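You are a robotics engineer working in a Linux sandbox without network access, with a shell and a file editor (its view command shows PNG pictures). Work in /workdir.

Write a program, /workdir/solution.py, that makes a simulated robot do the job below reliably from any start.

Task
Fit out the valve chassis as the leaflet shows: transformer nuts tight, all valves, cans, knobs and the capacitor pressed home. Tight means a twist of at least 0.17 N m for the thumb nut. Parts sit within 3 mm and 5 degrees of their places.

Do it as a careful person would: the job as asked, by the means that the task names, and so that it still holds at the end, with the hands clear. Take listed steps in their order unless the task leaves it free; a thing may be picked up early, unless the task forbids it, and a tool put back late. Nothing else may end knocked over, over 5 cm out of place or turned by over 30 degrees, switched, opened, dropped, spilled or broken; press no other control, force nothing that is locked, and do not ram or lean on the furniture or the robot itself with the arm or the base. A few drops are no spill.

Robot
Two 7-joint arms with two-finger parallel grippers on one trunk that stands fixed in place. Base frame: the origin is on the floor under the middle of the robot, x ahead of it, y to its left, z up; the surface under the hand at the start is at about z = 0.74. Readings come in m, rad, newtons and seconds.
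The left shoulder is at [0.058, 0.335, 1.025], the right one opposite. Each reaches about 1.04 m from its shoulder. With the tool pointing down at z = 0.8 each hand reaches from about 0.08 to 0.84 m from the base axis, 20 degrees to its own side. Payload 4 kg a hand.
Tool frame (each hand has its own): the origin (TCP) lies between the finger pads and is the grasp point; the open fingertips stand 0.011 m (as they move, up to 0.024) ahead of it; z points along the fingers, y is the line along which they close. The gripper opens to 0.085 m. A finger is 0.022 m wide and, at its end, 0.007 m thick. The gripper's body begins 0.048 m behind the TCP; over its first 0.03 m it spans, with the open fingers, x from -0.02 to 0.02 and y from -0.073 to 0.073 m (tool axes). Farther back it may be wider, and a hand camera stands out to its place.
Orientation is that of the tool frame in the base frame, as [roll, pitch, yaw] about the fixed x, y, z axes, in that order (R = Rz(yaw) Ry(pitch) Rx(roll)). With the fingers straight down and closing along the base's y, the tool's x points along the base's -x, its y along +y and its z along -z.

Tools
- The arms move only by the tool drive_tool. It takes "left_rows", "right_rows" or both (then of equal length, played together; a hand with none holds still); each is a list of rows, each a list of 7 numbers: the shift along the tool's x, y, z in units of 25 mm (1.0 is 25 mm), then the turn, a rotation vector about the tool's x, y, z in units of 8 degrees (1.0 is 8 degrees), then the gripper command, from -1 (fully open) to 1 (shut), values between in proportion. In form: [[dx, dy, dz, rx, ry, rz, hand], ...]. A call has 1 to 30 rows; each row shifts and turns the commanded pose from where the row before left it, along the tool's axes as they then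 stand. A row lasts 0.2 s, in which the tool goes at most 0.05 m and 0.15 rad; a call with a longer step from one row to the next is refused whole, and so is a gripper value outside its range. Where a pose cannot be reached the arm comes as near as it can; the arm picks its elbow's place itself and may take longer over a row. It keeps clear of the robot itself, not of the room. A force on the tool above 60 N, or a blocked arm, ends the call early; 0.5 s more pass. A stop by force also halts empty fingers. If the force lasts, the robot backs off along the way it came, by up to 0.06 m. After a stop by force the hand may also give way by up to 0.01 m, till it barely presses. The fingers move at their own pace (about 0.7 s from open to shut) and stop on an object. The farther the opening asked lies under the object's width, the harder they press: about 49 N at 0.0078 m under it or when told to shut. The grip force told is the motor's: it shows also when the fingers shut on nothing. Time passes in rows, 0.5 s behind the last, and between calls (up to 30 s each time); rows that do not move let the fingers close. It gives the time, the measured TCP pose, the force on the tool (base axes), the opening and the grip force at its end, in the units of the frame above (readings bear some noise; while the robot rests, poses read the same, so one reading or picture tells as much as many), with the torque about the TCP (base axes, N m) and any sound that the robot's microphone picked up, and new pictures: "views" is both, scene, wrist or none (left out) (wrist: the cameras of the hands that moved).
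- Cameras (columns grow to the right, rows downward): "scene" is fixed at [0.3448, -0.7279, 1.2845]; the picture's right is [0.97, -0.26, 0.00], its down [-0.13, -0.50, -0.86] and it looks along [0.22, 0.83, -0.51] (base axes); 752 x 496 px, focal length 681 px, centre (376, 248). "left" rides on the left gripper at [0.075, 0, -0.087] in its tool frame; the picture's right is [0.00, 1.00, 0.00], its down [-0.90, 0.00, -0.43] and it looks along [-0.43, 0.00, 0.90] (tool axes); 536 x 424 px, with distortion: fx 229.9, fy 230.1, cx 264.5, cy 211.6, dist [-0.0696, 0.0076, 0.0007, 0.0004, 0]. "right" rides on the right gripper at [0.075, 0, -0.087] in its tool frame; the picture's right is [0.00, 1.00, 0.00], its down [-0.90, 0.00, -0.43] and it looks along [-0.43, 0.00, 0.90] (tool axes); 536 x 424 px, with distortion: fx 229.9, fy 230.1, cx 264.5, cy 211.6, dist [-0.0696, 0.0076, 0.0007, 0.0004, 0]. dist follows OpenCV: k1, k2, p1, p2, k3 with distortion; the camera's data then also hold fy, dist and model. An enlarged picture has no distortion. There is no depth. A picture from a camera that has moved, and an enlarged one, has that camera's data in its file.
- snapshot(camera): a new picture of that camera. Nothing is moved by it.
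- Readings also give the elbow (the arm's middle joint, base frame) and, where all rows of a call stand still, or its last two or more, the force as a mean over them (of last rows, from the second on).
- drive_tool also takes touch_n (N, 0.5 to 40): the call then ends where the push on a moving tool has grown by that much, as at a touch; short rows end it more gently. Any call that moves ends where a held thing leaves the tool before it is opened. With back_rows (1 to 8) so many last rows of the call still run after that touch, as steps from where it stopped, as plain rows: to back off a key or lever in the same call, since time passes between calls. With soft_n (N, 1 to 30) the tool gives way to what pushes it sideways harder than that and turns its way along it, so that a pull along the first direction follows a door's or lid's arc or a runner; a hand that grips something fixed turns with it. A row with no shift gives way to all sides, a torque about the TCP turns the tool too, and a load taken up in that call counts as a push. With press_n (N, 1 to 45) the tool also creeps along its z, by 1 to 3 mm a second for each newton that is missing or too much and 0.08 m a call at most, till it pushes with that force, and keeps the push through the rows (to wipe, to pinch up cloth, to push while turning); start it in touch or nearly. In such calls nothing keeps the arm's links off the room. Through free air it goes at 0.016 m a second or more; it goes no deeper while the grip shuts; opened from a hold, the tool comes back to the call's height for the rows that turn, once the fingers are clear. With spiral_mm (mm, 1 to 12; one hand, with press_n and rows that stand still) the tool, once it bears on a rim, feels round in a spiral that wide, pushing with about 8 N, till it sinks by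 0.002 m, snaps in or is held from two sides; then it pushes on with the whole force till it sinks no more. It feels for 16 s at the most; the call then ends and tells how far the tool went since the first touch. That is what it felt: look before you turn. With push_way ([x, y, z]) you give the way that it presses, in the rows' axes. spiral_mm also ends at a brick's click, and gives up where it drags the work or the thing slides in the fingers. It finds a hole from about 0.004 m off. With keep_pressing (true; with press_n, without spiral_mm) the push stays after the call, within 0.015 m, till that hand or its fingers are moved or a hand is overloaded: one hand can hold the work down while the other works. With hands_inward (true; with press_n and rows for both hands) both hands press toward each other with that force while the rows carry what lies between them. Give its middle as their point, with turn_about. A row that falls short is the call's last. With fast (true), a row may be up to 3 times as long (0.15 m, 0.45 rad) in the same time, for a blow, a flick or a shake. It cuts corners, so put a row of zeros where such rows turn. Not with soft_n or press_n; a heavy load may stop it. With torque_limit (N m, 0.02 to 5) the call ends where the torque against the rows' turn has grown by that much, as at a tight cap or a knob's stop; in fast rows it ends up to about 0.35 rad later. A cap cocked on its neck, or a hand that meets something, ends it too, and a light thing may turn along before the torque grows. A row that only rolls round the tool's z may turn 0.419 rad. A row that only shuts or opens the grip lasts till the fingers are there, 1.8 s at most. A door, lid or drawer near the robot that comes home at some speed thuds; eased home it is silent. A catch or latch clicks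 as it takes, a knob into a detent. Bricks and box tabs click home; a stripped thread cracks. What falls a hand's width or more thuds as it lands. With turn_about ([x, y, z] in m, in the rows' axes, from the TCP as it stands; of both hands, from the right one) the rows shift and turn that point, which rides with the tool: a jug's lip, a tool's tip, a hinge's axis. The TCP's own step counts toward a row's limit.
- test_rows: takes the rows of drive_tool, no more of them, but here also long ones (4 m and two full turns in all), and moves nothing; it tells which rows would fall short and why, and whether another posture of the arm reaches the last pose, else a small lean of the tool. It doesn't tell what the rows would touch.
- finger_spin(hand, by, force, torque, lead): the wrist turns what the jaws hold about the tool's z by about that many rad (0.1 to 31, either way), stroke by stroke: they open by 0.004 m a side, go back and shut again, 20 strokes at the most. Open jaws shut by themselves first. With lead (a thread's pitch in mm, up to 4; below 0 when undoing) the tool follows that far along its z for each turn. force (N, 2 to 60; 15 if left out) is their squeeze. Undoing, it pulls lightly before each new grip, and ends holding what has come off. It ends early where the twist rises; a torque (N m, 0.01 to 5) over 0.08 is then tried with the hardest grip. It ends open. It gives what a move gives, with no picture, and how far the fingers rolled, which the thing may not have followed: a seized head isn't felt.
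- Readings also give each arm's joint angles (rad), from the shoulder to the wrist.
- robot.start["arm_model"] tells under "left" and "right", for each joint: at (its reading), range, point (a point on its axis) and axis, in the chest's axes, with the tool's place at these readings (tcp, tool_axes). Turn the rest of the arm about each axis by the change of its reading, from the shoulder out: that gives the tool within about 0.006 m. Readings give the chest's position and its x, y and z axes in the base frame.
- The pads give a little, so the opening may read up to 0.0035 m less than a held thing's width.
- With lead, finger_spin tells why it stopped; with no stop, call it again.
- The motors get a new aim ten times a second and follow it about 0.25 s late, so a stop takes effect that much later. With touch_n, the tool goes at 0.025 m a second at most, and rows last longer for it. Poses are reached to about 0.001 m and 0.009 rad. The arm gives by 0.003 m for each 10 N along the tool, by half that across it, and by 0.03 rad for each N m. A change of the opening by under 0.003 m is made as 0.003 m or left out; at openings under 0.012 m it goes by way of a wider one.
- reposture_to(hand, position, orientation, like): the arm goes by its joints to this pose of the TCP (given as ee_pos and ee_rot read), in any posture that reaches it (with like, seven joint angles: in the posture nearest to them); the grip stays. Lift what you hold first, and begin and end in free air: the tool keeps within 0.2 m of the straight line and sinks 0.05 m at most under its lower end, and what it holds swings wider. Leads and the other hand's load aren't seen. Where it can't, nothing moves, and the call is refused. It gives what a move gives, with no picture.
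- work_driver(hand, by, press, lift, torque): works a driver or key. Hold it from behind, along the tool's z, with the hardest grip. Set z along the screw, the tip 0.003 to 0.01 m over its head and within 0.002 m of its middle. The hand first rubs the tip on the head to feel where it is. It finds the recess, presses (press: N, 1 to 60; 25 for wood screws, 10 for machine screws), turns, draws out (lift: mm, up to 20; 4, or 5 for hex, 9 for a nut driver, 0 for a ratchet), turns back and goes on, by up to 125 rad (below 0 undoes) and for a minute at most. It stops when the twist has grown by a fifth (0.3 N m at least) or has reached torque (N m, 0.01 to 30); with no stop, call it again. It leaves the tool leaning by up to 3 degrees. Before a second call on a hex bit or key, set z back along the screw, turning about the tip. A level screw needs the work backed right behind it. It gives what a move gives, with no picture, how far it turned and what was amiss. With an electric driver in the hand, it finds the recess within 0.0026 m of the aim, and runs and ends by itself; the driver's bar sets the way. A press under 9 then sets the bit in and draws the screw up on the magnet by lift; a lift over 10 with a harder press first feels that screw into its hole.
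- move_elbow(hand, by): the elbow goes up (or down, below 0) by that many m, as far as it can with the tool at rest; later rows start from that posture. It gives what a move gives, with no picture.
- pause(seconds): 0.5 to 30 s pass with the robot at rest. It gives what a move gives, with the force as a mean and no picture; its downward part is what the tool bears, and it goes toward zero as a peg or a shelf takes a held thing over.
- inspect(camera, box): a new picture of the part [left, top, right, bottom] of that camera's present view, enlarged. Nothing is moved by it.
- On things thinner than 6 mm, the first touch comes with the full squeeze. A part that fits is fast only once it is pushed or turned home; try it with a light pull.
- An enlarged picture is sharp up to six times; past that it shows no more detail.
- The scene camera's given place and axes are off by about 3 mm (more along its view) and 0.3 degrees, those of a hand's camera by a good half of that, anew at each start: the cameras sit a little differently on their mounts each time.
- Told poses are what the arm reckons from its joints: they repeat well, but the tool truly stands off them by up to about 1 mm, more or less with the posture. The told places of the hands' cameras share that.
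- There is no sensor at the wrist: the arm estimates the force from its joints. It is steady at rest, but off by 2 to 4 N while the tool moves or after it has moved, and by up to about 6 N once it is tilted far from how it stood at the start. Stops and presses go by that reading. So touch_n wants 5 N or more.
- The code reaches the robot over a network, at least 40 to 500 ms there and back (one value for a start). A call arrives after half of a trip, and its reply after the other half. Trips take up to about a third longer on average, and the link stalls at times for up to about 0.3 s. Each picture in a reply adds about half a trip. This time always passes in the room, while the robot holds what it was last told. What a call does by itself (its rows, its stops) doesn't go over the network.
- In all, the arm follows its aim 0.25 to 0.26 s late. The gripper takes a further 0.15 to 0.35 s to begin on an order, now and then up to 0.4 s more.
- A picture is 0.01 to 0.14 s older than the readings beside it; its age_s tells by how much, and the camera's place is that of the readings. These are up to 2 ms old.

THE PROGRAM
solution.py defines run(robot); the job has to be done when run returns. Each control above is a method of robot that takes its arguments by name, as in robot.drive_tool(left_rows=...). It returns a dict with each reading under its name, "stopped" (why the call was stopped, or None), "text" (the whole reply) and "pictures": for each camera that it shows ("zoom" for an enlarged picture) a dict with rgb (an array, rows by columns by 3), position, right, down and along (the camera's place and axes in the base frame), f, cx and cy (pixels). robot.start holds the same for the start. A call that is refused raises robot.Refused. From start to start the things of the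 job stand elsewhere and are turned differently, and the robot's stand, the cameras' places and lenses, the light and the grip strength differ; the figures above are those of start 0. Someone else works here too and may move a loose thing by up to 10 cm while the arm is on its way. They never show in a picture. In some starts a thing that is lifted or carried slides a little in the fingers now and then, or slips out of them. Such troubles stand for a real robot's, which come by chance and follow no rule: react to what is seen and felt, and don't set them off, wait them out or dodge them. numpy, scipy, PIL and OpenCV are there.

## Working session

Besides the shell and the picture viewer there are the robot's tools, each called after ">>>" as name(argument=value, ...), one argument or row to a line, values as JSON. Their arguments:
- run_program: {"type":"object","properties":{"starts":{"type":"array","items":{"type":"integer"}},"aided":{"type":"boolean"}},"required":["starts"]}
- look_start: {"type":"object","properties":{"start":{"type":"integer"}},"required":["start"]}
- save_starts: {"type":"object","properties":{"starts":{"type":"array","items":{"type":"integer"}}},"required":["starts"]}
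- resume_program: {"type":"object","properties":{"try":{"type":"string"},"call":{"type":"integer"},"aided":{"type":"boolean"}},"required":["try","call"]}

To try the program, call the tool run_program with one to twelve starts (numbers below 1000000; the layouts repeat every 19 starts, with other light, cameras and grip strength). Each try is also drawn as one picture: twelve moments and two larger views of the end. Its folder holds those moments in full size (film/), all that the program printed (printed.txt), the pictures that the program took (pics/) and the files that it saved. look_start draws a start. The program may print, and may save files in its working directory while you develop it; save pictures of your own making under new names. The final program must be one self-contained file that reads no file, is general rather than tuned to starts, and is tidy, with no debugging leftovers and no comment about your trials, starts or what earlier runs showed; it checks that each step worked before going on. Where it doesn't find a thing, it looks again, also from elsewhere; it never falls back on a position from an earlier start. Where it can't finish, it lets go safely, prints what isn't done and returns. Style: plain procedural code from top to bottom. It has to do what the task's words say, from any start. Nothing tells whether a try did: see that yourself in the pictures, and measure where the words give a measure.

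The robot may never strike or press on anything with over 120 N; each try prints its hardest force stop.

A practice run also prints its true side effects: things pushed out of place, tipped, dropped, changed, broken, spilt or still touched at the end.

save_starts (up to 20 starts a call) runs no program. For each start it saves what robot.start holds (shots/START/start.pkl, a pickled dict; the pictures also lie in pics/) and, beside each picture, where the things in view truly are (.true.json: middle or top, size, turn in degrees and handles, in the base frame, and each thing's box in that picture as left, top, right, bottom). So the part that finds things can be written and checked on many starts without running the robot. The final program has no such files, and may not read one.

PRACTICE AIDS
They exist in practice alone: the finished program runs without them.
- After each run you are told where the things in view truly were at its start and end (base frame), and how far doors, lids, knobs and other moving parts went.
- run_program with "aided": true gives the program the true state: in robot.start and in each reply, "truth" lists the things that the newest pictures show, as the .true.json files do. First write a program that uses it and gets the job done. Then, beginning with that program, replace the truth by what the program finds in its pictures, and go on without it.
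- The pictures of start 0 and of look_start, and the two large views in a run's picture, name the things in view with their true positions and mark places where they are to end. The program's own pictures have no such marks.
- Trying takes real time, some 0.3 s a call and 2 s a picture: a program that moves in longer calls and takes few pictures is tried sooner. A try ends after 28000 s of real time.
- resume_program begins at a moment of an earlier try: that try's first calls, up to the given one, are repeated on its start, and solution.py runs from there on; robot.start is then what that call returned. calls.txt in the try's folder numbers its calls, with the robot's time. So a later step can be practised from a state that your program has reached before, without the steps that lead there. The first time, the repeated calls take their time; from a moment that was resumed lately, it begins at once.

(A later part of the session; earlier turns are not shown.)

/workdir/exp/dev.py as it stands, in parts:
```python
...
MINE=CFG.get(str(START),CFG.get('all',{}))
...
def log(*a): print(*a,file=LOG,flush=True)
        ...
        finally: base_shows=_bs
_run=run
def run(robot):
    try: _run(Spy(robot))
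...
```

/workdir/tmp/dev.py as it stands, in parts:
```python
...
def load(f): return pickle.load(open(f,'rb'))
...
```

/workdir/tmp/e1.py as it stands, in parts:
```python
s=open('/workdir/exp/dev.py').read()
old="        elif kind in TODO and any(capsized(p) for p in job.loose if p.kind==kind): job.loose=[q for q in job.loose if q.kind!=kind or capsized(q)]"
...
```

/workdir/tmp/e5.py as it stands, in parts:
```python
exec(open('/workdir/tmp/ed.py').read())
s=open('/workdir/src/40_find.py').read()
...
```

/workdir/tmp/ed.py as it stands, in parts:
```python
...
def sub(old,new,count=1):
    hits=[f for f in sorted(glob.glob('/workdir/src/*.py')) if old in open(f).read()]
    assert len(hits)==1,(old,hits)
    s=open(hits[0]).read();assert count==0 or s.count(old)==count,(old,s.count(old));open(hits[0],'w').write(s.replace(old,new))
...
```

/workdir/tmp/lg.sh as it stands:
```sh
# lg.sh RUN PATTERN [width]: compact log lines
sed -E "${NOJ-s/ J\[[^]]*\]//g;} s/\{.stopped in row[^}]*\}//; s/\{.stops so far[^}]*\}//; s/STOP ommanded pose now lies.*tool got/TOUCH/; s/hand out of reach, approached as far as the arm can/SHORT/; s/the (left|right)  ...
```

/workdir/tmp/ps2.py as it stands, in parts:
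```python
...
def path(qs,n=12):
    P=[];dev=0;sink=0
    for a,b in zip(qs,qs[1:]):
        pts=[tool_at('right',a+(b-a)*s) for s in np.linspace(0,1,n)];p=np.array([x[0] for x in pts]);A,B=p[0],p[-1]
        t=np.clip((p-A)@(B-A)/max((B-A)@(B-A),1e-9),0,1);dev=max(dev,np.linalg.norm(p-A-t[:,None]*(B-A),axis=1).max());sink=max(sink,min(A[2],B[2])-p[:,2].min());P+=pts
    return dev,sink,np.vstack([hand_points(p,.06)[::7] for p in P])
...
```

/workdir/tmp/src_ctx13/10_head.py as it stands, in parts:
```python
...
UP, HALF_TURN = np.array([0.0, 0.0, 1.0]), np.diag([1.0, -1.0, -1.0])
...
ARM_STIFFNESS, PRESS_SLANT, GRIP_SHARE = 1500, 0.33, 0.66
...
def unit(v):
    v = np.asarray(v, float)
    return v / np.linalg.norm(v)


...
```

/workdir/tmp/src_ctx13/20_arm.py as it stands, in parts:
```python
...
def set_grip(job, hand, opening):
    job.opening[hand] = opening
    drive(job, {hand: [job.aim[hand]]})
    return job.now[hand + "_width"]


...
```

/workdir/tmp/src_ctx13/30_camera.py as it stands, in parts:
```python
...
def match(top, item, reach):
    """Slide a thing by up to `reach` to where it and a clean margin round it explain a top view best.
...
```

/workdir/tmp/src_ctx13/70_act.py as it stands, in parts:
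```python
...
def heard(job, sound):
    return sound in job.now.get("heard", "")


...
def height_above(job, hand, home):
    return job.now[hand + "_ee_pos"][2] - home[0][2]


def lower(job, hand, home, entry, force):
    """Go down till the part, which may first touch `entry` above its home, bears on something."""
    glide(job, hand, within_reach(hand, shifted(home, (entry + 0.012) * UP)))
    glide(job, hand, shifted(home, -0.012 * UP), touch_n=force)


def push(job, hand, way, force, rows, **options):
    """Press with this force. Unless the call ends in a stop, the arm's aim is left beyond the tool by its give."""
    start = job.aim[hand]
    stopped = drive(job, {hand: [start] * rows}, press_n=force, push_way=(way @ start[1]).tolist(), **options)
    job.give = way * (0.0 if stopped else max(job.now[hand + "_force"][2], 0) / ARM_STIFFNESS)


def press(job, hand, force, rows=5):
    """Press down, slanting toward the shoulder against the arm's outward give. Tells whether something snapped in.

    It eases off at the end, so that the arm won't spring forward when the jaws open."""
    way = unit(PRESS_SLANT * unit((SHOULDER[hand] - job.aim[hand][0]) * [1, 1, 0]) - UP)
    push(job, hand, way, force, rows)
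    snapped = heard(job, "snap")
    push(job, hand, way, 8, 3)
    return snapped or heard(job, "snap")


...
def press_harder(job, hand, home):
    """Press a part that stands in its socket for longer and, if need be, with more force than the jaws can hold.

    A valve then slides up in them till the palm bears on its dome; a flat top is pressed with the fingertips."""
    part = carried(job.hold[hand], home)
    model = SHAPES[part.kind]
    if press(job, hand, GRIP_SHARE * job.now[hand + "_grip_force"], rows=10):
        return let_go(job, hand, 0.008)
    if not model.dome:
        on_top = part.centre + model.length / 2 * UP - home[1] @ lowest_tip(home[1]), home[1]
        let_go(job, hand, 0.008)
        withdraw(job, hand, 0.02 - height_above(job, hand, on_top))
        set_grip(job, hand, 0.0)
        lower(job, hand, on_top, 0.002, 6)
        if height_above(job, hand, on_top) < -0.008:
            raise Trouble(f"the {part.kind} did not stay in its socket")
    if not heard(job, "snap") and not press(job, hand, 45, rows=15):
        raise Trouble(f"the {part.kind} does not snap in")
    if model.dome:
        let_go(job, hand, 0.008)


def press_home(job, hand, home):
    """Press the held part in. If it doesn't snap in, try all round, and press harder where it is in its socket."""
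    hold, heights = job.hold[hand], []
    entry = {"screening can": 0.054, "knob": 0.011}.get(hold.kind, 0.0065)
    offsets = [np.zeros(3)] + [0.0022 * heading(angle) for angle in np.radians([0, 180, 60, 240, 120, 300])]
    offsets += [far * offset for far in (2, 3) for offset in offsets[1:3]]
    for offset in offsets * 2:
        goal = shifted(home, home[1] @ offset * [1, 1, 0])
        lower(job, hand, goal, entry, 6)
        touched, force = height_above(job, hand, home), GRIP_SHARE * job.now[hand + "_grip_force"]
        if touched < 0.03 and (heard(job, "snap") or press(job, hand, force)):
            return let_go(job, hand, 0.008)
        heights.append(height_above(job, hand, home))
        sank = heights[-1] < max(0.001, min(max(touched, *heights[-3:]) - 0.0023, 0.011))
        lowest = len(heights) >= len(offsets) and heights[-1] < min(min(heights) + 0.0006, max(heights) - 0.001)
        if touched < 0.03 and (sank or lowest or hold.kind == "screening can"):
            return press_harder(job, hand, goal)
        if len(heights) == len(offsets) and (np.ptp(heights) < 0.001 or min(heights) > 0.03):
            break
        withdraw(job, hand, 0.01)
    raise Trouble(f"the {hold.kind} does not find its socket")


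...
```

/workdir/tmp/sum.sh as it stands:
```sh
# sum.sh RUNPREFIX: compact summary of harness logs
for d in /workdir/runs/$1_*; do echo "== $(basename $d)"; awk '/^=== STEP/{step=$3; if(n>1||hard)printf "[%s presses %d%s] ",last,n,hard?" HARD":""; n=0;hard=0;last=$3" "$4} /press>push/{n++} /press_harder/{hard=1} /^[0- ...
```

```bash
cd /workdir && bash tmp/sum.sh 038 | sed -e 's/\[[0-9]* [a-z]* presses 2\] //g' ; grep -H "'heard': '[^']*\(pop\|thud\|crack\)" runs/038*/log.txt | sed -e 's/ J\[[^]]*\]//g' | cut -c1-230; python3 - <<'E'
import pickle,glob
last=None
for f in sorted(glob.glob('runs/038_start344/truth*.pkl')):
    t=pickle.load(open(f,'rb'))
    s=[(x['centre'],x['tilt']) for x in t if x['name']=='small valve' and abs(x['centre'][1]-.06)<.005 and abs(x['centre'][0]-.588)<.005]
    if s and s!=last: print(f[-7:],s);last=s
E
grep -n STEP runs/038_start344/log.txt
```

```text
== 038_start344
[3 capacitor presses 4 HARD] [8 small presses 4] [12 screening presses 6 HARD] [13 screening presses 6 HARD] [14 coil presses 20 HARD] [15 coil presses 4 HARD] 
  END real 1697 sim 1308.6
== 038_start345

  END real 1675 sim 1359.8
== 038_start346
[3 capacitor presses 4 HARD] 
  END real 1546 sim 1250.6
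== 038_start347

  step 10 small call 249 t 883.8: !!! TROUBLE the jaws did not close on a small valve

  step 15 coil call 406 t 1232.5: !!! TROUBLE the coil can slipped out of the fingers

  END real 1663 sim 1374.2
== 038_start348
[16 knob presses 4 HARD] 
  END real 1547 sim 1229.3
== 038_start349

  END real 1574 sim 1253.8
== 038_start350

  END real 1514 sim 1186.0
== 038_start351
  step 3 capacitor call 95 t 535.7: !!! TROUBLE the jaws did not close on a capacitor
[12 screening presses 4 HARD] 
  END real 1547 sim 1228.8
== 038_start352

  END real 1577 sim 1279.4
== 038_start353

  END real 1497 sim 1146.9
== 038_start354

  END real 1463 sim 1161.3
== 038_start355

  step 12 screening call 295 t 1046.0: !!! TROUBLE the screening can is no longer where it was

  END real 1742 sim 1438.7
runs/038_start347/log.txt:406 1232.5 approach>travel drive 12  R [ 0.5978 -0.0918  0.9602] F[-0.9, 2.8, -2.4] w0.0 g43.2 STOP e held thing left the tool; the commanded pose is now the measured one {'heard': 'thud', 'stopped in row
232.pkl [([0.585, 0.06, 0.918], 1)]
241.pkl [([0.587, 0.061, 0.813], 2)]
297.pkl [([0.587, 0.06, 0.813], 2)]
329.pkl [([0.587, 0.061, 0.815], 2)]
427.pkl [([0.587, 0.06, 0.815], 2)]
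452.pkl [([0.587, 0.06, 0.815], 1)]
56:=== STEP 0 transformer call 36 real 200
74:=== STEP 1 nut call 49 real 239
97:=== STEP 2 nut call 67 real 471
120:=== STEP 3 capacitor call 85 real 705
153:=== STEP 4 large valve call 111 real 769
179:=== STEP 5 tall valve call 132 real 823
205:=== STEP 6 tall valve call 153 real 871
230:=== STEP 7 tall valve call 173 real 912
255:=== STEP 8 small valve call 193 real 958
286:=== STEP 9 small valve call 219 real 1017
311:=== STEP 10 small valve call 239 real 1057
337:=== STEP 11 screening can call 260 real 1109
384:=== STEP 12 screening can call 295 real 1193
423:=== STEP 13 screening can call 327 real 1280
461:=== STEP 14 coil can call 358 real 1375
535:=== STEP 15 coil can call 425 real 1579
567:=== STEP 16 knob call 450 real 1634
587:=== STEP 17 knob call 465 real 1664
```

```bash
cd /workdir && sed -n '300,310p;400,422p' runs/038_start344/log.txt | sed -e 's/ J\[[^]]*\]//g' -e "s/STOP.*/STOP/" | cut -c1-260; echo; sed -n '445,534p' runs/038_start344/log.txt | sed -e 's/ J\[[^]]*\]//g' -e "s/STOP.*/STOP/" -e 's/press_home>//' | grep -v "lower drive 1 \|withdraw" | cut -c1-170
```

```text
230 811.8 hand_over drive 2  R [ 0.6094 -0.2655  0.8632] F[0.2, 1.1, 0.2] w0.0389 g0.0  
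231 816.1 approach>travel drive 13  L [0.5845 0.0597 0.9428] F[-0.8, -0.1, -0.4] w0.018 g46.6 R [ 0.4396 -0.459   0.9796] F[-0.4, 1.0, 0.8] w0.0389 g0.1  
232 approach>look PIC left
233 817.3 approach drive 1  L [0.5845 0.0599 0.9426] F[-1.0, -0.1, -0.3] w0.018 g46.4  
  home [0.5852 0.0604 0.8371] chassis [0.5879 0.1001 0.74  ] -90.04
234 818.4 press_home>lower drive 2  L [0.5857 0.0603 0.8559] F[-2.1, 0.8, -0.8] w0.018 g46.7  
235 820.1 press_home>lower drive 7 {'touch_n': 6} L [0.5868 0.06   0.8441] F[-0.9, 0.7, 1.9] w0.018 g46.7 STOP
236 821.9 press_home>press>push drive 5 {'press_n': 30.822000000000003} L [0.5859 0.0607 0.8373] F[3.6, -3.0, 25.3] w0.018 g46.9  {'heard': 'snap'}
237 823.1 press_home>press>push drive 3 {'press_n': 8} L [0.5863 0.0604 0.8372] F[3.3, -2.3, 8.6] w0.018 g46.6  
238 825.2 press_home>let_go>set_grip drive 1  L [0.5863 0.0604 0.8372] F[-2.3, -0.2, 0.7] w0.0256 g0.1  
239 827.1 withdraw drive 6  L [0.5851 0.0601 0.9407] F[-1.5, 0.6, -1.0] w0.0256 g0.0  
306 967.6 hand_over>feel_toward drive 10 {'touch_n': 10} L [ 0.6106 -0.2807  0.8399] F[-1.6, 2.7, -0.3] w0.054 g0.1  
307 969.1 hand_over>close_on>set_grip drive 1  L [ 0.6106 -0.2806  0.8397] F[-2.0, 3.0, 0.1] w0.0256 g47.3  
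308 970.4 hand_over>let_go>set_grip drive 1  R [ 0.6101 -0.3222  0.825 ] F[-1.2, 0.4, -0.4] w0.0461 g0.0  
309 971.7 hand_over drive 2  R [ 0.6095 -0.3635  0.8678] F[-0.2, -1.2, -1.5] w0.0461 g0.0  
310 974.2 approach>travel>raise_elbow move_ 0 {'by': 0.0719158735529073} R [ 0.6097 -0.3635  0.8677] F[0.5, -1.6, 0.9] w0.0461 g0.2  
311 977.8 approach>travel drive 13  L [0.5865 0.0594 0.9506] F[-1.0, -1.0, -0.2] w0.0256 g46.8 R [ 0.4396 -0.46    0.98  ] F[-1.1, -1.8, 1.7] w0.0461 g0.1  
312 approach>look PIC left
313 979.0 approach drive 1  L [0.5865 0.0594 0.9508] F[-1.0, -1.0, 0.0] w0.0256 g47.4  
  home [0.5856 0.06   0.8446] chassis [0.5875 0.1001 0.74  ] -90.1
314 980.1 press_home>lower drive 1  L [0.5861 0.0597 0.9106] F[-3.1, -0.5, -1.8] w0.0256 g46.9  
315 983.0 press_home>lower drive 16 {'touch_n': 6} L [0.5862 0.0599 0.8652] F[-2.2, 1.7, -0.4] w0.0256 g46.9 STOP
316 984.7 press_home>press>push drive 5 {'press_n': 30.954} L [0.5798 0.064  0.845 ] F[0.4, 0.6, 9.4] w0.0256 g46.4  
317 986.0 press_home>press>push drive 3 {'press_n': 8} L [0.58   0.0638 0.845 ] F[-0.2, 1.4, 8.8] w0.0256 g46.9  
318 988.7 press_home>press_harder>press>push drive 10 {'press_n': 30.954} L [0.5793 0.0643 0.8451] F[-1.2, 0.5, 32.7] w0.0256 g46.7  
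319 990.0 press_home>press_harder>press>push drive 3 {'press_n': 8} L [0.5798 0.0639 0.845 ] F[-0.3, 1.2, 11.0] w0.0256 g46.2  
320 991.9 press_home>press_harder>let_go>set_grip drive 1  L [0.5798 0.0637 0.8442] F[-1.6, 2.7, 1.1] w0.0346 g0.1  
321 994.0 press_home>press_harder>withdraw drive 3  L [0.5801 0.0637 0.887 ] F[-0.8, 0.0, -0.6] w0.0346 g0.2  
322 995.5 press_home>press_harder>set_grip drive 1  L [0.5796 0.0626 0.887 ] F[-1.2, -0.3, -0.5] w0.0 g34.8  
323 996.4 press_home>press_harder>lower drive 1  L [0.5866 0.0593 0.8843] F[-3.8, 2.1, 0.3] w0.0 g35.2  
324 998.0 press_home>press_harder>lower drive 6 {'touch_n': 6} L [0.5859 0.0595 0.8711] F[-3.1, 0.7, 1.5] w0.0 g36.9 STOP
325 1001.7 press_home>press_harder>press>push drive 15 {'press_n': 45} L [0.5862 0.0589 0.8683] F[2.7, -1.9, 46.9] w0.0 g36.7  {'heard': 'snap'}
326 1003.0 press_home>press_harder>press>push drive 3 {'press_n': 8} L [0.5871 0.0586 0.8685] F[-0.4, 0.9, 16.8] w0.0 g36.6  
327 1004.7 withdraw drive 5  L [0.5873 0.0591 0.9483] F[-1.1, 1.2, -1.4] w0.0 g35.1  

344 1041.4 approach drive 1  L [ 0.5864 -0.0213  0.9579] F[-3.0, 0.2, 0.0] w0.0256 g46.5  
  home [ 0.5861 -0.0204  0.8511] chassis [0.5879 0.0997 0.74  ] -90.07
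346 1046.2 lower drive 16 {'touch_n': 6} L [ 0.5869 -0.0203  0.8523] F[-3.2, 1.4, 0.2] w0.0256 g47.0 STOP
347 1048.0 press>push drive 5 {'press_n': 31.020000000000003} L [ 0.5857 -0.0193  0.8509] F[-1.5, 0.4, 26.7] w0.0256 g46.9  
348 1049.2 press>push drive 3 {'press_n': 8} L [ 0.5864 -0.0198  0.8513] F[-2.2, 1.3, 14.5] w0.0256 g46.5  
349 1052.0 press_harder>press>push drive 10 {'press_n': 30.69} L [ 0.5848 -0.0191  0.8456] F[2.3, -0.2, 30.2] w0.0256 g46.6  
350 1053.3 press_harder>press>push drive 3 {'press_n': 8} L [ 0.5857 -0.0195  0.8461] F[0.2, 1.4, 11.1] w0.0256 g46.7  
351 1055.5 press_harder>let_go>set_grip drive 1  L [ 0.5856 -0.0195  0.8466] F[-2.8, 2.1, -2.5] w0.0346 g0.0  
353 1058.1 press_harder>set_grip drive 1  L [ 0.5849 -0.0189  0.8855] F[-2.4, 2.5, -0.1] w0.0 g35.0  
355 1060.7 press_harder>lower drive 6 {'touch_n': 6} L [ 0.5857 -0.0205  0.87  ] F[-1.6, 1.2, 1.8] w0.0 g36.2 STOP
356 1064.4 press_harder>press>push drive 15 {'press_n': 45} L [ 0.5844 -0.0195  0.8683] F[0.6, -1.6, 46.3] w0.0 g36.7  {'heard': 'snap'}
357 1065.7 press_harder>press>push drive 3 {'press_n': 8} L [ 0.5853 -0.0201  0.8684] F[-2.0, 1.9, 16.9] w0.0 g37.1  
=== STEP 14 coil can call 358 real 1375
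359 1080.2 pick>look_at_end>travel drive 13  L [0.4413 0.5394 0.9825] F[-1.6, 3.4, 0.0] w0.0 g34.6 R [0.4273 0.0667 0.8873] F[0.4, -1.0, -0.1] w0.0331 g0.0  
  before coil can [0.4561 0.1666 0.753 ] ax[0.08 1.   0.  ] fit 0.86
360 pick>look_at_end>look_closely>look PIC right
  after  coil can [0.457  0.1673 0.753 ] ax[0.05 1.   0.  ] fit 0.86
361 1089.4 pick>travel drive 12  R [0.4409 0.1866 0.8331] F[-0.6, 0.1, 1.1] w0.04 g0.1  
  before coil can [0.4573 0.1738 0.753 ] ax[-0.05 -1.   -0.  ] fit 0.86
362 pick>look_closely>look PIC right
  after  coil can [0.4573 0.1731 0.753 ] ax[-0.05 -1.   -0.  ] fit 0.86
363 1095.7 pick drive 1  R [0.4472 0.1856 0.8045] F[0.7, 0.1, 0.4] w0.04 g0.0  
364 1098.5 pick>feel_toward drive 7 {'touch_n': 10} R [0.4543 0.1867 0.7704] F[0.2, 0.2, -0.2] w0.04 g0.1  
365 1100.0 pick>close_on>set_grip drive 1  R [0.4542 0.1867 0.7703] F[0.2, 0.1, -0.1] w0.0256 g46.9  
  picked right cost 4.7 way 1.5 aside False hold coil can [-0.013  -0.      0.0182] ax[-1. -0.  0.] fit -1.00 recv coil can [-0.     0.     0.034] ax[ 0.  0. -1.] fit -1.
366 1102.1 lift drive 6 {'touch_n': 9} R [0.4549 0.1861 0.7958] F[-1.2, 0.2, -0.1] w0.0256 g47.0  
367 1108.8 hand_over>travel drive 27  R [ 0.4906 -0.1717  0.8229] F[-1.3, -1.4, -0.9] w0.0256 g47.2  
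368 1113.2 hand_over>travel drive 15  L [ 0.4887 -0.0891  0.8785] F[-0.5, 0.6, 1.0] w0.0544 g0.1  
369 1116.9 hand_over>feel_toward drive 11 {'touch_n': 10} L [ 0.4882 -0.1254  0.8436] F[-0.6, 3.4, 0.4] w0.0544 g0.0  
370 1118.9 hand_over>close_on>set_grip drive 1  L [ 0.4876 -0.1255  0.8435] F[-1.6, 4.1, 2.3] w0.0256 g46.8  
371 1120.2 hand_over>let_go>set_grip drive 1  R [ 0.4904 -0.172   0.8225] F[0.3, -1.8, -1.2] w0.0461 g0.1  
372 1122.0 hand_over drive 2  R [ 0.4904 -0.2135  0.8656] F[-0.5, -1.3, -0.6] w0.0461 g0.1  
373 1123.7 approach>travel>raise_elbow move_ 0 {'by': 0.02315915670367974} R [ 0.4906 -0.2138  0.8654] F[-2.6, 0.5, -2.5] w0.0461 g0.0  
374 1128.1 approach>travel drive 13  L [0.5831 0.1018 0.9547] F[-2.6, 1.2, -2.1] w0.0256 g46.5 R [ 0.4404 -0.4608  0.9804] F[-0.4, 0.6, 2.8] w0.0461 g0.0  
375 approach>look PIC left
376 1129.3 approach drive 1  L [0.5831 0.1018 0.9548] F[-2.6, 1.3, -2.1] w0.0256 g46.6  
  home [0.5843 0.1025 0.8499] chassis [0.5876 0.1002 0.74  ] -90.11
377 1130.6 lower drive 2  L [0.5833 0.1025 0.8684] F[-2.5, 0.7, 0.6] w0.0256 g47.3  
378 1132.4 lower drive 7 {'touch_n': 6} L [0.5838 0.1029 0.8545] F[-1.5, 1.1, 0.2] w0.0256 g46.6 STOP
379 1134.2 press>push drive 5 {'press_n': 30.756000000000004} L [0.584  0.1016 0.8541] F[-1.3, 0.7, 30.2] w0.0256 g47.1  
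380 1135.5 press>push drive 3 {'press_n': 8} L [0.5847 0.1013 0.8539] F[-0.5, -0.7, 10.7] w0.0256 g46.7  
383 1139.3 lower drive 7 {'touch_n': 6} L [0.5852 0.1006 0.854 ] F[-2.9, 2.2, -0.2] w0.0256 g47.1 STOP
384 1141.0 press>push drive 5 {'press_n': 31.086000000000002} L [0.5853 0.0995 0.8532] F[-1.0, -0.2, 30.9] w0.0256 g47.0  
385 1142.3 press>push drive 3 {'press_n': 8} L [0.5859 0.0989 0.8531] F[-0.4, 1.3, 11.4] w0.0256 g46.4  
388 1146.0 lower drive 7 {'touch_n': 6} L [0.5828 0.1043 0.8538] F[-3.3, 1.9, 1.9] w0.0256 g46.7 STOP
389 1147.8 press>push drive 5 {'press_n': 30.822000000000003} L [0.5822 0.105  0.8539] F[-4.0, 3.1, 31.7] w0.0256 g46.0  
390 1149.1 press>push drive 3 {'press_n': 8} L [0.583  0.1044 0.8537] F[-3.7, 3.1, 11.9] w0.0256 g46.4  
393 1152.9 lower drive 7 {'touch_n': 6} L [0.583  0.1004 0.8538] F[-2.9, 1.3, 0.5] w0.0256 g47.0 STOP
394 1154.6 press>push drive 5 {'press_n': 31.020000000000003} L [0.5822 0.1015 0.8535] F[-3.3, 1.8, 32.2] w0.0256 g46.3  
395 1155.9 press>push drive 3 {'press_n': 8} L [0.5829 0.1008 0.8537] F[-4.5, 1.8, 12.2] w0.0256 g46.8  
398 1159.7 lower drive 7 {'touch_n': 6} L [0.5856 0.1043 0.8537] F[-3.3, 0.9, 2.7] w0.0256 g47.0 STOP
399 1161.4 press>push drive 5 {'press_n': 31.020000000000003} L [0.5841 0.1045 0.8533] F[-3.4, 1.5, 32.2] w0.0256 g47.2  
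400 1162.7 press>push drive 3 {'press_n': 8} L [0.5849 0.1042 0.8534] F[-2.6, 1.7, 11.4] w0.0256 g47.3  
403 1166.5 lower drive 7 {'touch_n': 6} L [0.5819 0.1024 0.8534] F[-3.1, 2.5, 0.3] w0.0256 g47.1 STOP
404 1168.2 press>push drive 5 {'press_n': 31.086000000000002} L [0.5806 0.1036 0.8537] F[-2.7, 2.4, 31.2] w0.0256 g47.0  
405 1169.6 press>push drive 3 {'press_n': 8} L [0.5817 0.103  0.8536] F[-3.8, 2.3, 11.8] w0.0256 g47.0  
408 1173.5 lower drive 7 {'touch_n': 6} L [0.5876 0.1013 0.853 ] F[-1.4, 0.6, 1.3] w0.0256 g47.5 STOP
409 1175.2 press>push drive 5 {'press_n': 31.35} L [0.5864 0.1004 0.8523] F[-0.3, -0.8, 30.4] w0.0256 g46.5  
410 1176.5 press>push drive 3 {'press_n': 8} L [0.587  0.1002 0.8521] F[0.0, -0.8, 10.7] w0.0256 g46.6  
413 1180.3 lower drive 7 {'touch_n': 6} L [0.5873 0.0982 0.8518] F[-2.0, -0.3, 0.8] w0.0256 g46.7 STOP
414 1182.0 press>push drive 5 {'press_n': 30.822000000000003} L [0.5872 0.0977 0.8511] F[1.0, -1.2, 28.7] w0.0256 g46.9  
415 1183.3 press>push drive 3 {'press_n': 8} L [0.5877 0.0973 0.851 ] F[0.6, -1.5, 11.2] w0.0256 g46.8  
416 1186.0 press_harder>press>push drive 10 {'press_n': 30.887999999999998} L [0.5875 0.0963 0.8504] F[2.1, -2.8, 31.4] w0.0256 g46.2  
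417 1187.3 press_harder>press>push drive 3 {'press_n': 8} L [0.5879 0.0961 0.8503] F[0.8, -2.3, 10.7] w0.0256 g47.6  
418 1189.1 press_harder>let_go>set_grip drive 1  L [0.5878 0.0963 0.8504] F[-2.5, 1.1, 1.7] w0.0338 g0.0  
420 1191.7 press_harder>set_grip drive 1  L [0.5877 0.0979 0.8868] F[-3.2, 0.9, 0.6] w0.0 g35.6  
422 1194.3 press_harder>lower drive 6 {'touch_n': 6} L [0.5876 0.096  0.8686] F[-3.8, 1.0, 2.2] w0.0 g35.1 STOP
423 1198.1 press_harder>press>push drive 15 {'press_n': 45} L [0.5867 0.0965 0.8668] F[-3.9, 2.3, 50.0] w0.0 g36.9  {'heard': 'snap'}
424 1199.4 press_harder>press>push drive 3 {'press_n': 8} L [0.5875 0.0963 0.8667] F[-2.5, 2.5, 17.2] w0.0 g36.8  
```

```bash
cd /workdir && cat > tmp/touch.py <<'E'
import re,glob,os,sys
import numpy as np
from collections import defaultdict
rows=defaultdict(list)
for d in sorted(glob.glob('/workdir/runs/0*')):
    n=d.split('/')[-1]
    if int(n[:3])<int(sys.argv[1]) or not os.path.exists(d+'/log.txt'): continue
    first=False;t=None
    for l in open(d+'/log.txt'):
        m=re.match(r'=== STEP \d+ (.*) call',l)
        if m: kind=m[1]
        m=re.match(r'  home \[(.*?)\]',l)
        if m: home=np.array(m[1].split(),float);first=True
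        m=re.search(r'[LR] \[(.*?)\] F\[(.*?)\]',l)
        if not m: continue
        p=np.array(m[1].split(),float)
        if ' press_home>lower' in l and 'touch_n' in l: t=p
        if ' press_home>press>push drive 5' in l and t is not None:
            rows[kind].append((1000*(t[2]-home[2]),1000*(p[2]-home[2]),1000*np.hypot(*(p-t)[:2]),first,'snap' in l,n,l.split()[0],m[2]));first=False
for k,r in rows.items():
    f=np.array([x[:3] for x in r if x[3]])
    print(k,len(f),'touch pct',np.percentile(f[:,0],[0,5,50,95,100]).round(1),'lat',np.percentile(f[:,2],[50,95,100]).round(1),'first snap',np.mean([x[4] for x in r if x[3]]).round(2))
    for x in r:
        if x[2]>3.2 or (k=='screening can' and x[0]>7): print('    ',np.round(x[:3],1),*x[3:])
E
python3 tmp/touch.py 26
```

```text
capacitor 63 touch pct [2.2 2.9 4.9 6.9 8. ] lat [1.3 2.3 2.8] first snap 0.67
large valve 52 touch pct [ 3.6  4.3  6.1 10.9 11.8] lat [1.3 1.9 2.7] first snap 0.94
small valve 163 touch pct [-10.6   3.3   5.7   8.2  12.9] lat [0.9 1.5 2.3] first snap 0.98
screening can 160 touch pct [-3.3 -0.9  1.3  7.  20.6] lat [0.9 1.9 7.6] first snap 0.84
     [ 8. -3.  2.] True True 029_start202 328 2.6, -3.6, 31.6
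     [ 7.1 -2.5  1.7] True True 029_start205 291 9.5, -0.1, 21.3
     [7.7 1.  1.5] True True 029_start207 351 3.4, 3.2, 24.4
     [7.9 0.1 1.3] True True 030_start212 294 3.0, -1.2, 21.8
     [7.  0.  0.4] True True 030_start215 298 3.9, -5.3, 25.6
     [ 7.1 -0.4  1.2] True True 030_start217 335 4.9, 1.9, 25.6
     [ 7.  -1.5  1.6] True True 030_start224 332 5.1, 7.4, 17.5
     [7.6 0.5 1.9] True True 030_start224 354 1.1, 0.0, 27.5
     [ 7.2 -0.2  1.6] True True 036_start329 226 0.3, 0.4, 33.3
     [20.6  0.4  7.6] True False 038_start344 316 0.4, 0.6, 9.4
knob 97 touch pct [-1.3  1.1  1.4  8.   9.5] lat [0.4 1.1 1.9] first snap 0.89
tall valve 150 touch pct [ 0.6  2.6  5.2  7.5 10.4] lat [1.2 2.  2.8] first snap 0.99
coil can 105 touch pct [-1.7 -0.9  0.6  4.5  6.5] lat [0.9 1.9 2.6] first snap 0.79
```

```bash
cd /workdir && for r in 024 025 026 027 028 029 030 032 033 035 036 037 038; do bash tmp/sum.sh $r 2>/dev/null | grep -o "== .*\|\[[0-9]* \(large\|tall\|small\) presses [0-9]* HARD\]" | grep -B1 HARD | grep -v "^--"; done; python3 - <<'E'
import re,glob
import numpy as np
from collections import defaultdict
g=[]
for d in sorted(glob.glob('/workdir/runs/0[23]*/log.txt')):
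    v=[float(x) for x in re.findall(r'close_on>set_grip.* g([\d.]+)',open(d).read())]
    if v: g.append(np.median(v))
print(np.percentile(g,[0,10,50,90,100]))
E
```

```text
== 028_start56
[1 large presses 2 HARD]
[2 small presses 3 HARD]
[35.75 44.7  51.8  60.8  66.65]
```

```bash
cd /workdir && grep -E "press_home|home \[|STEP" runs/028_start56/log.txt | sed -e 's/ J\[[^]]*\]//g' -e "s/STOP.*/STOP/" -e 's/press_home>//' | cut -c1-170 | head -40; python3 - <<'E'
import re,glob
import numpy as np
for d in sorted(glob.glob('/workdir/runs/0[23]*/log.txt')):
    s=open(d).read()
    v=[float(x) for x in re.findall(r'close_on>set_grip.* g([\d.]+)',s)]
    if v and np.median(v)<44:
        m=re.search(r'STEP \d+ large.*?(?==== STEP)',s,re.S)
        print(d[14:26],np.median(v),m and [(re.search(r"F\[.*?\]",l)[0],'snap' in l) for l in m[0].split('\n') if 'press>push' in l])
E
```

```text
=== STEP 0 capacitor call 35 real 65
  home [ 0.4496 -0.0649  0.8504] chassis [ 0.5584 -0.0134  0.74  ] -1.22
53 104.9 lower drive 1  R [ 0.4487 -0.0654  0.8678] F[0.3, -1.8, -2.2] w0.0304 g66.6  
54 106.4 lower drive 7 {'touch_n': 6} R [ 0.449  -0.0643  0.8558] F[-0.7, -2.2, -3.3] w0.0304 g67.0 STOP
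55 108.0 press>push drive 5 {'press_n': 44.22} R [ 0.4483 -0.0644  0.85  ] F[-2.1, -0.7, 36.1] w0.0304 g67.2  {'heard': 'snap'}
56 109.6 let_go>set_grip drive 1  R [ 0.4484 -0.0644  0.85  ] F[-1.7, -1.5, 0.3] w0.0389 g0.1  
=== STEP 0 capacitor call 84 real 159
=== STEP 1 large valve call 98 real 195
  home [0.5201 0.0417 0.8587] chassis [ 0.5569 -0.0116  0.74  ] -1.66
114 214.7 lower drive 2  L [0.5199 0.0424 0.8766] F[1.1, 0.2, -0.5] w0.0295 g66.8  
115 216.3 lower drive 7 {'touch_n': 6} L [0.521  0.0427 0.8641] F[2.3, 0.0, 1.7] w0.0295 g66.5 STOP
116 217.8 press>push drive 5 {'press_n': 43.89} L [0.5195 0.0426 0.858 ] F[3.8, -2.1, 32.4] w0.0295 g66.1  {'heard': 'snap'}
117 219.4 let_go>set_grip drive 1  L [0.5194 0.0426 0.858 ] F[1.3, -0.3, 1.1] w0.0379 g0.0  
=== STEP 1 large valve call 145 real 287
=== STEP 1 large valve call 175 real 361
=== STEP 2 small valve call 186 real 405
  home [ 0.5169 -0.0116  0.8394] chassis [ 0.5572 -0.0113  0.74  ] -1.66
201 378.3 lower drive 2  L [ 0.5164 -0.0112  0.8573] F[1.2, 0.2, -1.2] w0.018 g66.9  
202 380.0 lower drive 7 {'touch_n': 6} L [ 0.5171 -0.0116  0.8444] F[2.3, 0.5, 2.5] w0.018 g66.9 STOP
203 381.6 press>push drive 5 {'press_n': 44.154} L [ 0.5161 -0.0107  0.8375] F[3.9, 0.0, 30.7] w0.018 g66.4  {'heard': 'snap'}
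204 383.6 let_go>set_grip drive 1  L [ 0.5161 -0.0106  0.8375] F[1.5, 1.0, 0.0] w0.0264 g0.2  
=== STEP 2 small valve call 232 real 495
=== STEP 2 small valve call 261 real 563
  home [ 0.5165 -0.0109  0.8371] chassis [ 0.557  -0.0109  0.74  ] -1.71
287 536.7 lower drive 2  L [ 0.5215 -0.0155  0.8849] F[-2.4, 0.6, 41.8] w0.0184 g67.1  
288 537.9 lower drive 13 {'touch_n': 6} L [ 0.5224 -0.0175  0.8772] F[1.6, 1.2, -6.2] w0.0184 g66.8 STOP
289 539.0 withdraw drive 2  L [ 0.5223 -0.0183  0.8904] F[1.2, -1.0, -0.7] w0.0184 g66.5  
290 539.9 lower drive 1  L [ 0.5177 -0.013   0.8553] F[1.6, -0.1, -0.1] w0.0184 g67.1  
291 541.9 lower drive 7 {'touch_n': 6} L [ 0.5177 -0.0135  0.8265] F[1.0, 1.3, 3.4] w0.0184 g66.7  
292 543.4 press>push drive 5 {'press_n': 44.022000000000006} L [ 0.517  -0.013   0.8267] F[0.6, -0.2, 40.0] w0.0184 g66.5  
293 546.0 press_harder>press>push drive 10 {'press_n': 43.89} L [ 0.517  -0.0132  0.8265] F[-0.5, 0.7, 47.8] w0.0184 g67.1  
294 549.5 press_harder>press>push drive 15 {'press_n': 45} L [ 0.517  -0.0131  0.8265] F[0.8, -0.3, 47.4] w0.0184 g66.8  
=== STEP 2 small valve call 327 real 717
  home [ 0.5176 -0.0135  0.8369] chassis [ 0.5578 -0.0124  0.74  ] -1.53
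344 645.7 lower drive 2  R [ 0.518  -0.0133  0.8559] F[0.3, -1.2, -0.3] w0.0184 g66.4  
345 647.4 lower drive 7 {'touch_n': 6} R [ 0.5178 -0.013   0.8403] F[-0.2, -1.3, 2.0] w0.0184 g66.4 STOP
346 648.9 press>push drive 5 {'press_n': 43.824000000000005} R [ 0.5168 -0.0131  0.8337] F[1.8, 1.5, 31.2] w0.0184 g66.5  {'heard': 'snap'}
347 650.5 let_go>set_grip drive 1  R [ 0.5169 -0.0131  0.8338] F[-1.4, -0.7, 0.6] w0.0268 g0.0  
=== STEP 3 screening can call 348 real 776
  home [ 0.5165 -0.0107  0.8472] chassis [ 0.5571 -0.0111  0.74  ] -1.7
021_start57/ 43.7 []
030_start212 41.8 [('F[2.1, -1.1, 18.7]', True)]
030_start213 41.8 [('F[3.3, 3.0, 21.7]', True)]
030_start214 40.8 [('F[3.2, -0.6, 26.4]', True)]
030_start216 43.7 [('F[4.9, -1.2, 28.5]', True)]
035_start327 35.75 None
036_start331 37.849999999999994 None
038_start345 42.7 [('F[5.5, -1.0, 18.2]', True), ('F[3.4, -0.2, 10.6]', False)]
038_start348 38.7 [('F[2.7, 0.5, 23.3]', True), ('F[2.8, 0.2, 8.1]', False)]
038_start351 43.8 [('F[2.6, 1.0, 25.1]', True), ('F[2.4, -0.1, 10.9]', False)]
```

```bash
cd /workdir
python3 - <<'E'
exec(open('/workdir/tmp/ed.py').read())
sub('def press(job, hand, force, rows=5):','def press(job, hand, force, rows=5, slant=PRESS_SLANT):')
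sub('way = unit(PRESS_SLANT * unit(','way = unit(slant * unit(')
sub('''    if not heard(job, "snap") and not press(job, hand, 45, rows=15):
''','''    slant = PRESS_SLANT / 2 if model.dome else PRESS_SLANT
    if not heard(job, "snap") and not press(job, hand, 45, rows=15, slant=slant):
''')
sub('''        lower(job, hand, goal, entry, 6)
        touched, force''','''        lower(job, hand, goal, entry, 6)
        if hold.kind == "screening can" and 0.009 < height_above(job, hand, home) < 0.03:
            push(job, hand, -UP, 12, 5)
        touched, force''')
s=open('/workdir/exp/dev.py').read()
s=s.replace("_run=run\n","""if MINE.get('loose'):
    _ph=press_home
    def press_home(job,hand,home):
        set_grip(job,hand,job.now[hand+'_width']+MINE['loose']);_ph(job,hand,home)
_run=run
""")
open('/workdir/exp/dev.py','w').write(s)
E
echo '{"all":{"steps":[4],"loose":0.0002}}' > exp/cfg.json; ./build.sh src/90_run.py exp/dev.py; grep -n "large valve\|small valve" src/15_models.py | head
```

```text
90:           "large valve": (16.9, 11.2, (55, 55, 53), [(-38, 52)]),
92:           "small valve": (10.2, 5.3, (200, 198, 186), [(-40, -2), (40, -2), (120, -2)]),
102:USUAL_FIT = {"small valve": 0.72, "tall valve": 0.74, "large valve": 0.73, "screening can": 0.76}
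120:    "large valve": valve(89, 15.5, 1, 9, 26, (60, 44, 37)),
122:    "small valve": valve(51, 9.5, 3, 5, 10, (130, 152, 140)),
135:    "large valve": standing_valve(89, 15.5, 26),
137:    "small valve": standing_valve(51, 9.5, 10),
150:           *[(kind, SOCKETS[kind][3], 47.5) for kind in ("capacitor", "large valve", "tall valve", "small valve")],
151:           ("screening can", SOCKETS["small valve"][3], 46.5),
```

>>> run_program(
  starts=[356,357,358,359],
  aided=true,
)

```text
start 356: the program ran to its end; ended at 1352 s after 648 calls; force stops 0; side effects: none; picture: runs/039_start356/film.png
truly, at the start (base frame, m): valve chassis middle [0.498, 0.107, 0.785], turned -6.0 degrees; mains transformer middle [0.477, 0.299, 0.758], turned -29.0 degrees; small valve middle [0.489, -0.059, 0.749], turned 159.0 degrees; small valve middle [0.607, -0.333, 0.749], turned 100.0 degrees; small valve middle [0.585, -0.022, 0.749], turned 64.0 degrees; tall valve middle [0.804, -0.168, 0.751], turned 87.0 degrees; tall valve middle [0.694, -0.323, 0.751], turned -87.0 degrees; tall valve middle [0.755, -0.209, 0.751], turned 13.0 degrees; large valve middle [0.798, -0.078, 0.755], turned 98.0 degrees; copper coil can middle [0.48, 0.533, 0.753], turned -143.0 degrees; copper coil can middle [0.743, 0.118, 0.753], turned 145.0 degrees; smoothing capacitor middle [0.473, 0.631, 0.755], turned 36.0 degrees; screening can middle [0.404, -0.071, 0.753], turned 169.0 degrees; screening can middle [0.699, -0.123, 0.769], turned -98.0 degrees; screening can middle [0.747, -0.004, 0.753], turned -48.0 degrees; control knob middle [0.691, 0.565, 0.749], turned 99.0 degrees
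truly, at the end (base frame, m): valve chassis middle [0.498, 0.107, 0.785], turned -6.0 degrees; mains transformer middle [0.43, 0.389, 0.758], turned -29.0 degrees; small valve middle [0.489, -0.059, 0.749], turned 159.0 degrees; small valve middle [0.607, -0.333, 0.749], turned 100.0 degrees; small valve middle [0.585, -0.022, 0.749], turned 64.0 degrees; tall valve middle [0.804, -0.168, 0.751], turned 87.0 degrees; tall valve middle [0.694, -0.323, 0.751], turned -87.0 degrees; tall valve middle [0.755, -0.209, 0.751], turned 13.0 degrees; large valve middle [0.517, 0.283, 0.755], turned -163.0 degrees; copper coil can middle [0.48, 0.533, 0.753], turned -143.0 degrees; copper coil can middle [0.743, 0.118, 0.753], turned 145.0 degrees; smoothing capacitor middle [0.473, 0.631, 0.755], turned 36.0 degrees; screening can middle [0.404, -0.071, 0.753], turned 169.0 degrees; screening can middle [0.699, -0.123, 0.769], turned -98.0 degrees; screening can middle [0.747, -0.004, 0.753], turned -48.0 degrees; control knob middle [0.691, 0.565, 0.749], turned 99.0 degrees
Setback: 0.0 is not a number from 1 to 45.
Setback: 0.066 is not a number from 1 to 45.
Setback: 0.0 is not a number from 1 to 45.
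Setback: 0.066 is not a number from 1 to 45.
Setback: 0.0 is not a number from 1 to 45.
Setback: 0.066 is not a number from 1 to 45.
Setback: 0.066 is not a number from 1 to 45.
Setback: 0.0 is not a number from 1 to 45.
Setback: 0.066 is not a number from 1 to 45.
Setback: 0.066 is not a number from 1 to 45.
Setback: 0.66 is not a number from 1 to 45.
Setback: 0.066 is not a number from 1 to 45.
Not done: large valve.

start 357: the program ran to its end; ended at 1165 s after 614 calls; force stops 0; side effects: none; picture: runs/039_start357/film.png
truly, at the start (base frame, m): valve chassis middle [0.593, 0.096, 0.785], turned -90.0 degrees; mains transformer middle [0.719, 0.457, 0.758], turned -85.0 degrees; small valve middle [0.497, -0.141, 0.749], turned 179.0 degrees; small valve middle [0.638, -0.397, 0.749], turned -157.0 degrees; small valve middle [0.675, -0.144, 0.749], turned 168.0 degrees; tall valve middle [0.513, -0.261, 0.751], turned 175.0 degrees; tall valve middle [0.733, -0.103, 0.751], turned -63.0 degrees; tall valve middle [0.705, -0.372, 0.751], turned -47.0 degrees; large valve middle [0.342, -0.091, 0.755], turned -170.0 degrees; copper coil can middle [0.464, 0.505, 0.753], turned 133.0 degrees; copper coil can middle [0.485, 0.3, 0.753], turned -4.0 degrees; smoothing capacitor middle [0.655, 0.328, 0.755], turned 117.0 degrees; screening can middle [0.914, -0.147, 0.753], turned 131.0 degrees; screening can middle [0.812, -0.152, 0.769], turned -114.0 degrees; screening can middle [0.778, -0.225, 0.753], turned 87.0 degrees; control knob middle [0.74, 0.229, 0.749], turned 18.0 degrees
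truly, at the end (base frame, m): valve chassis middle [0.593, 0.096, 0.785], turned -90.0 degrees; mains transformer middle [0.719, 0.457, 0.758], turned -85.0 degrees; small valve middle [0.497, -0.141, 0.749], turned 179.0 degrees; small valve middle [0.638, -0.397, 0.749], turned -157.0 degrees; small valve middle [0.675, -0.144, 0.749], turned 168.0 degrees; tall valve middle [0.513, -0.261, 0.751], turned 175.0 degrees; tall valve middle [0.733, -0.103, 0.751], turned -63.0 degrees; tall valve middle [0.705, -0.372, 0.751], turned -47.0 degrees; large valve middle [0.644, 0.134, 0.836], turned 8.0 degrees; copper coil can middle [0.464, 0.505, 0.753], turned 133.0 degrees; copper coil can middle [0.485, 0.3, 0.753], turned -4.0 degrees; smoothing capacitor middle [0.655, 0.328, 0.755], turned 117.0 degrees; screening can middle [0.914, -0.147, 0.753], turned 131.0 degrees; screening can middle [0.812, -0.152, 0.769], turned -114.0 degrees; screening can middle [0.778, -0.225, 0.753], turned 87.0 degrees; control knob middle [0.74, 0.229, 0.749], turned 18.0 degrees
Setback: 0.066 is not a number from 1 to 45.
Setback: 0.066 is not a number from 1 to 45.
Setback: 0.066 is not a number from 1 to 45.
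Setback: 0.066 is not a number from 1 to 45.
Setback: 0.066 is not a number from 1 to 45.
Setback: 0.066 is not a number from 1 to 45.
Setback: 0.0 is not a number from 1 to 45.
Setback: 0.066 is not a number from 1 to 45.
Setback: 0.066 is not a number from 1 to 45.
Setback: 0.132 is not a number from 1 to 45.
Setback: something is in the way of the fingers.
Setback: 0.132 is not a number from 1 to 45.
Not done: large valve.

start 358: the program ran to its end; ended at 1345 s after 601 calls; force stops 0; side effects: none; picture: runs/039_start358/film.png
truly, at the start (base frame, m): valve chassis middle [0.478, 0.227, 0.785], turned 18.0 degrees; mains transformer middle [0.756, 0.637, 0.758], turned -86.0 degrees; small valve middle [0.739, 0.077, 0.749], turned 93.0 degrees; small valve middle [0.762, -0.24, 0.749], turned -153.0 degrees; small valve middle [0.721, -0.224, 0.749], turned 129.0 degrees; tall valve middle [0.503, -0.075, 0.751], turned 171.0 degrees; tall valve middle [0.767, -0.105, 0.751], turned -125.0 degrees; tall valve middle [0.696, 0.031, 0.751], turned 111.0 degrees; large valve middle [0.516, -0.274, 0.755], turned -134.0 degrees; copper coil can middle [0.677, 0.523, 0.753], turned -28.0 degrees; copper coil can middle [0.416, 0.577, 0.753], turned -128.0 degrees; smoothing capacitor middle [0.38, 0.453, 0.755], turned -32.0 degrees; screening can middle [0.792, -0.003, 0.753], turned -24.0 degrees; screening can middle [0.697, 0.146, 0.753], turned -60.0 degrees; screening can middle [0.71, -0.12, 0.753], turned 27.0 degrees; control knob middle [0.444, 0.381, 0.749], turned 173.0 degrees
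truly, at the end (base frame, m): valve chassis middle [0.476, 0.227, 0.785], turned 18.0 degrees; mains transformer middle [0.756, 0.637, 0.758], turned -86.0 degrees; small valve middle [0.739, 0.077, 0.749], turned 93.0 degrees; small valve middle [0.762, -0.24, 0.749], turned -153.0 degrees; small valve middle [0.721, -0.224, 0.749], turned 129.0 degrees; tall valve middle [0.503, -0.075, 0.751], turned 171.0 degrees; tall valve middle [0.767, -0.105, 0.751], turned -125.0 degrees; tall valve middle [0.696, 0.031, 0.751], turned 111.0 degrees; large valve middle [0.303, 0.354, 0.755], turned -146.0 degrees; copper coil can middle [0.677, 0.523, 0.753], turned -28.0 degrees; copper coil can middle [0.416, 0.577, 0.753], turned -128.0 degrees; smoothing capacitor middle [0.38, 0.453, 0.755], turned -32.0 degrees; screening can middle [0.792, -0.003, 0.753], turned -24.0 degrees; screening can middle [0.697, 0.146, 0.753], turned -60.0 degrees; screening can middle [0.71, -0.12, 0.753], turned 27.0 degrees; control knob middle [0.444, 0.381, 0.749], turned 173.0 degrees
Setback: 0.066 is not a number from 1 to 45.
Setback: 0.0 is not a number from 1 to 45.
Setback: 0.066 is not a number from 1 to 45.
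Setback: 0.0 is not a number from 1 to 45.
Setback: 0.066 is not a number from 1 to 45.
Setback: 0.066 is not a number from 1 to 45.
Setback: 0.0 is not a number from 1 to 45.
Setback: the large valve slipped out of the fingers.
Setback: 0.46199999999999997 is not a number from 1 to 45.
Setback: 0.066 is not a number from 1 to 45.
Setback: 0.066 is not a number from 1 to 45.
Setback: the large valve had to be drawn into the open.
Not done: large valve.

start 359: the program ran to its end; ended at 1447 s after 618 calls; force stops 0; side effects: none; picture: runs/039_start359/film.png
truly, at the start (base frame, m): valve chassis middle [0.533, 0.15, 0.785], turned 179.0 degrees; mains transformer middle [0.856, 0.422, 0.758], turned -12.0 degrees; small valve middle [0.541, -0.247, 0.749], turned -14.0 degrees; small valve middle [0.749, -0.049, 0.749], turned 168.0 degrees; small valve middle [0.73, 0.023, 0.749], turned -48.0 degrees; tall valve middle [0.641, -0.023, 0.751], turned -22.0 degrees; tall valve middle [0.682, 0.041, 0.751], turned 124.0 degrees; tall valve middle [0.746, -0.159, 0.751], turned -88.0 degrees; large valve middle [0.477, -0.381, 0.755], turned -76.0 degrees; copper coil can middle [0.638, 0.296, 0.753], turned 44.0 degrees; copper coil can middle [0.732, 0.3, 0.753], turned 131.0 degrees; smoothing capacitor middle [0.614, 0.566, 0.755], turned 4.0 degrees; screening can middle [0.513, -0.008, 0.753], turned -26.0 degrees; screening can middle [0.419, -0.054, 0.753], turned 43.0 degrees; screening can middle [0.894, -0.235, 0.753], turned 158.0 degrees; control knob middle [0.427, 0.364, 0.749], turned 162.0 degrees
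truly, at the end (base frame, m): valve chassis middle [0.533, 0.15, 0.785], turned 179.0 degrees; mains transformer middle [0.856, 0.422, 0.758], turned -12.0 degrees; small valve middle [0.541, -0.247, 0.749], turned -14.0 degrees; small valve middle [0.749, -0.049, 0.749], turned 168.0 degrees; small valve middle [0.73, 0.023, 0.749], turned -48.0 degrees; tall valve middle [0.641, -0.023, 0.751], turned -22.0 degrees; tall valve middle [0.682, 0.041, 0.751], turned 124.0 degrees; tall valve middle [0.746, -0.159, 0.751], turned -88.0 degrees; large valve middle [0.511, 0.124, 0.801], turned 90.0 degrees; copper coil can middle [0.638, 0.296, 0.753], turned 44.0 degrees; copper coil can middle [0.732, 0.3, 0.753], turned 131.0 degrees; smoothing capacitor middle [0.614, 0.566, 0.755], turned 4.0 degrees; screening can middle [0.531, -0.081, 0.753], turned 112.0 degrees; screening can middle [0.317, -0.03, 0.753], turned 156.0 degrees; screening can middle [0.894, -0.235, 0.753], turned 158.0 degrees; control knob middle [0.427, 0.364, 0.749], turned 162.0 degrees
Setback: 0.066 is not a number from 1 to 45.
Setback: 0.066 is not a number from 1 to 45.
Setback: 0.066 is not a number from 1 to 45.
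Setback: the other hand did not get hold of the large valve.
Setback: 0.0 is not a number from 1 to 45.
Setback: 0.0 is not a number from 1 to 45.
Setback: 0.066 is not a number from 1 to 45.
Setback: the large valve slipped out of the fingers.
Setback: 0.0 is not a number from 1 to 45.
Setback: 0.0 is not a number from 1 to 45.
Setback: 0.7260000000000001 is not a number from 1 to 45.
Setback: 0.0 is not a number from 1 to 45.
Not done: large valve.
```

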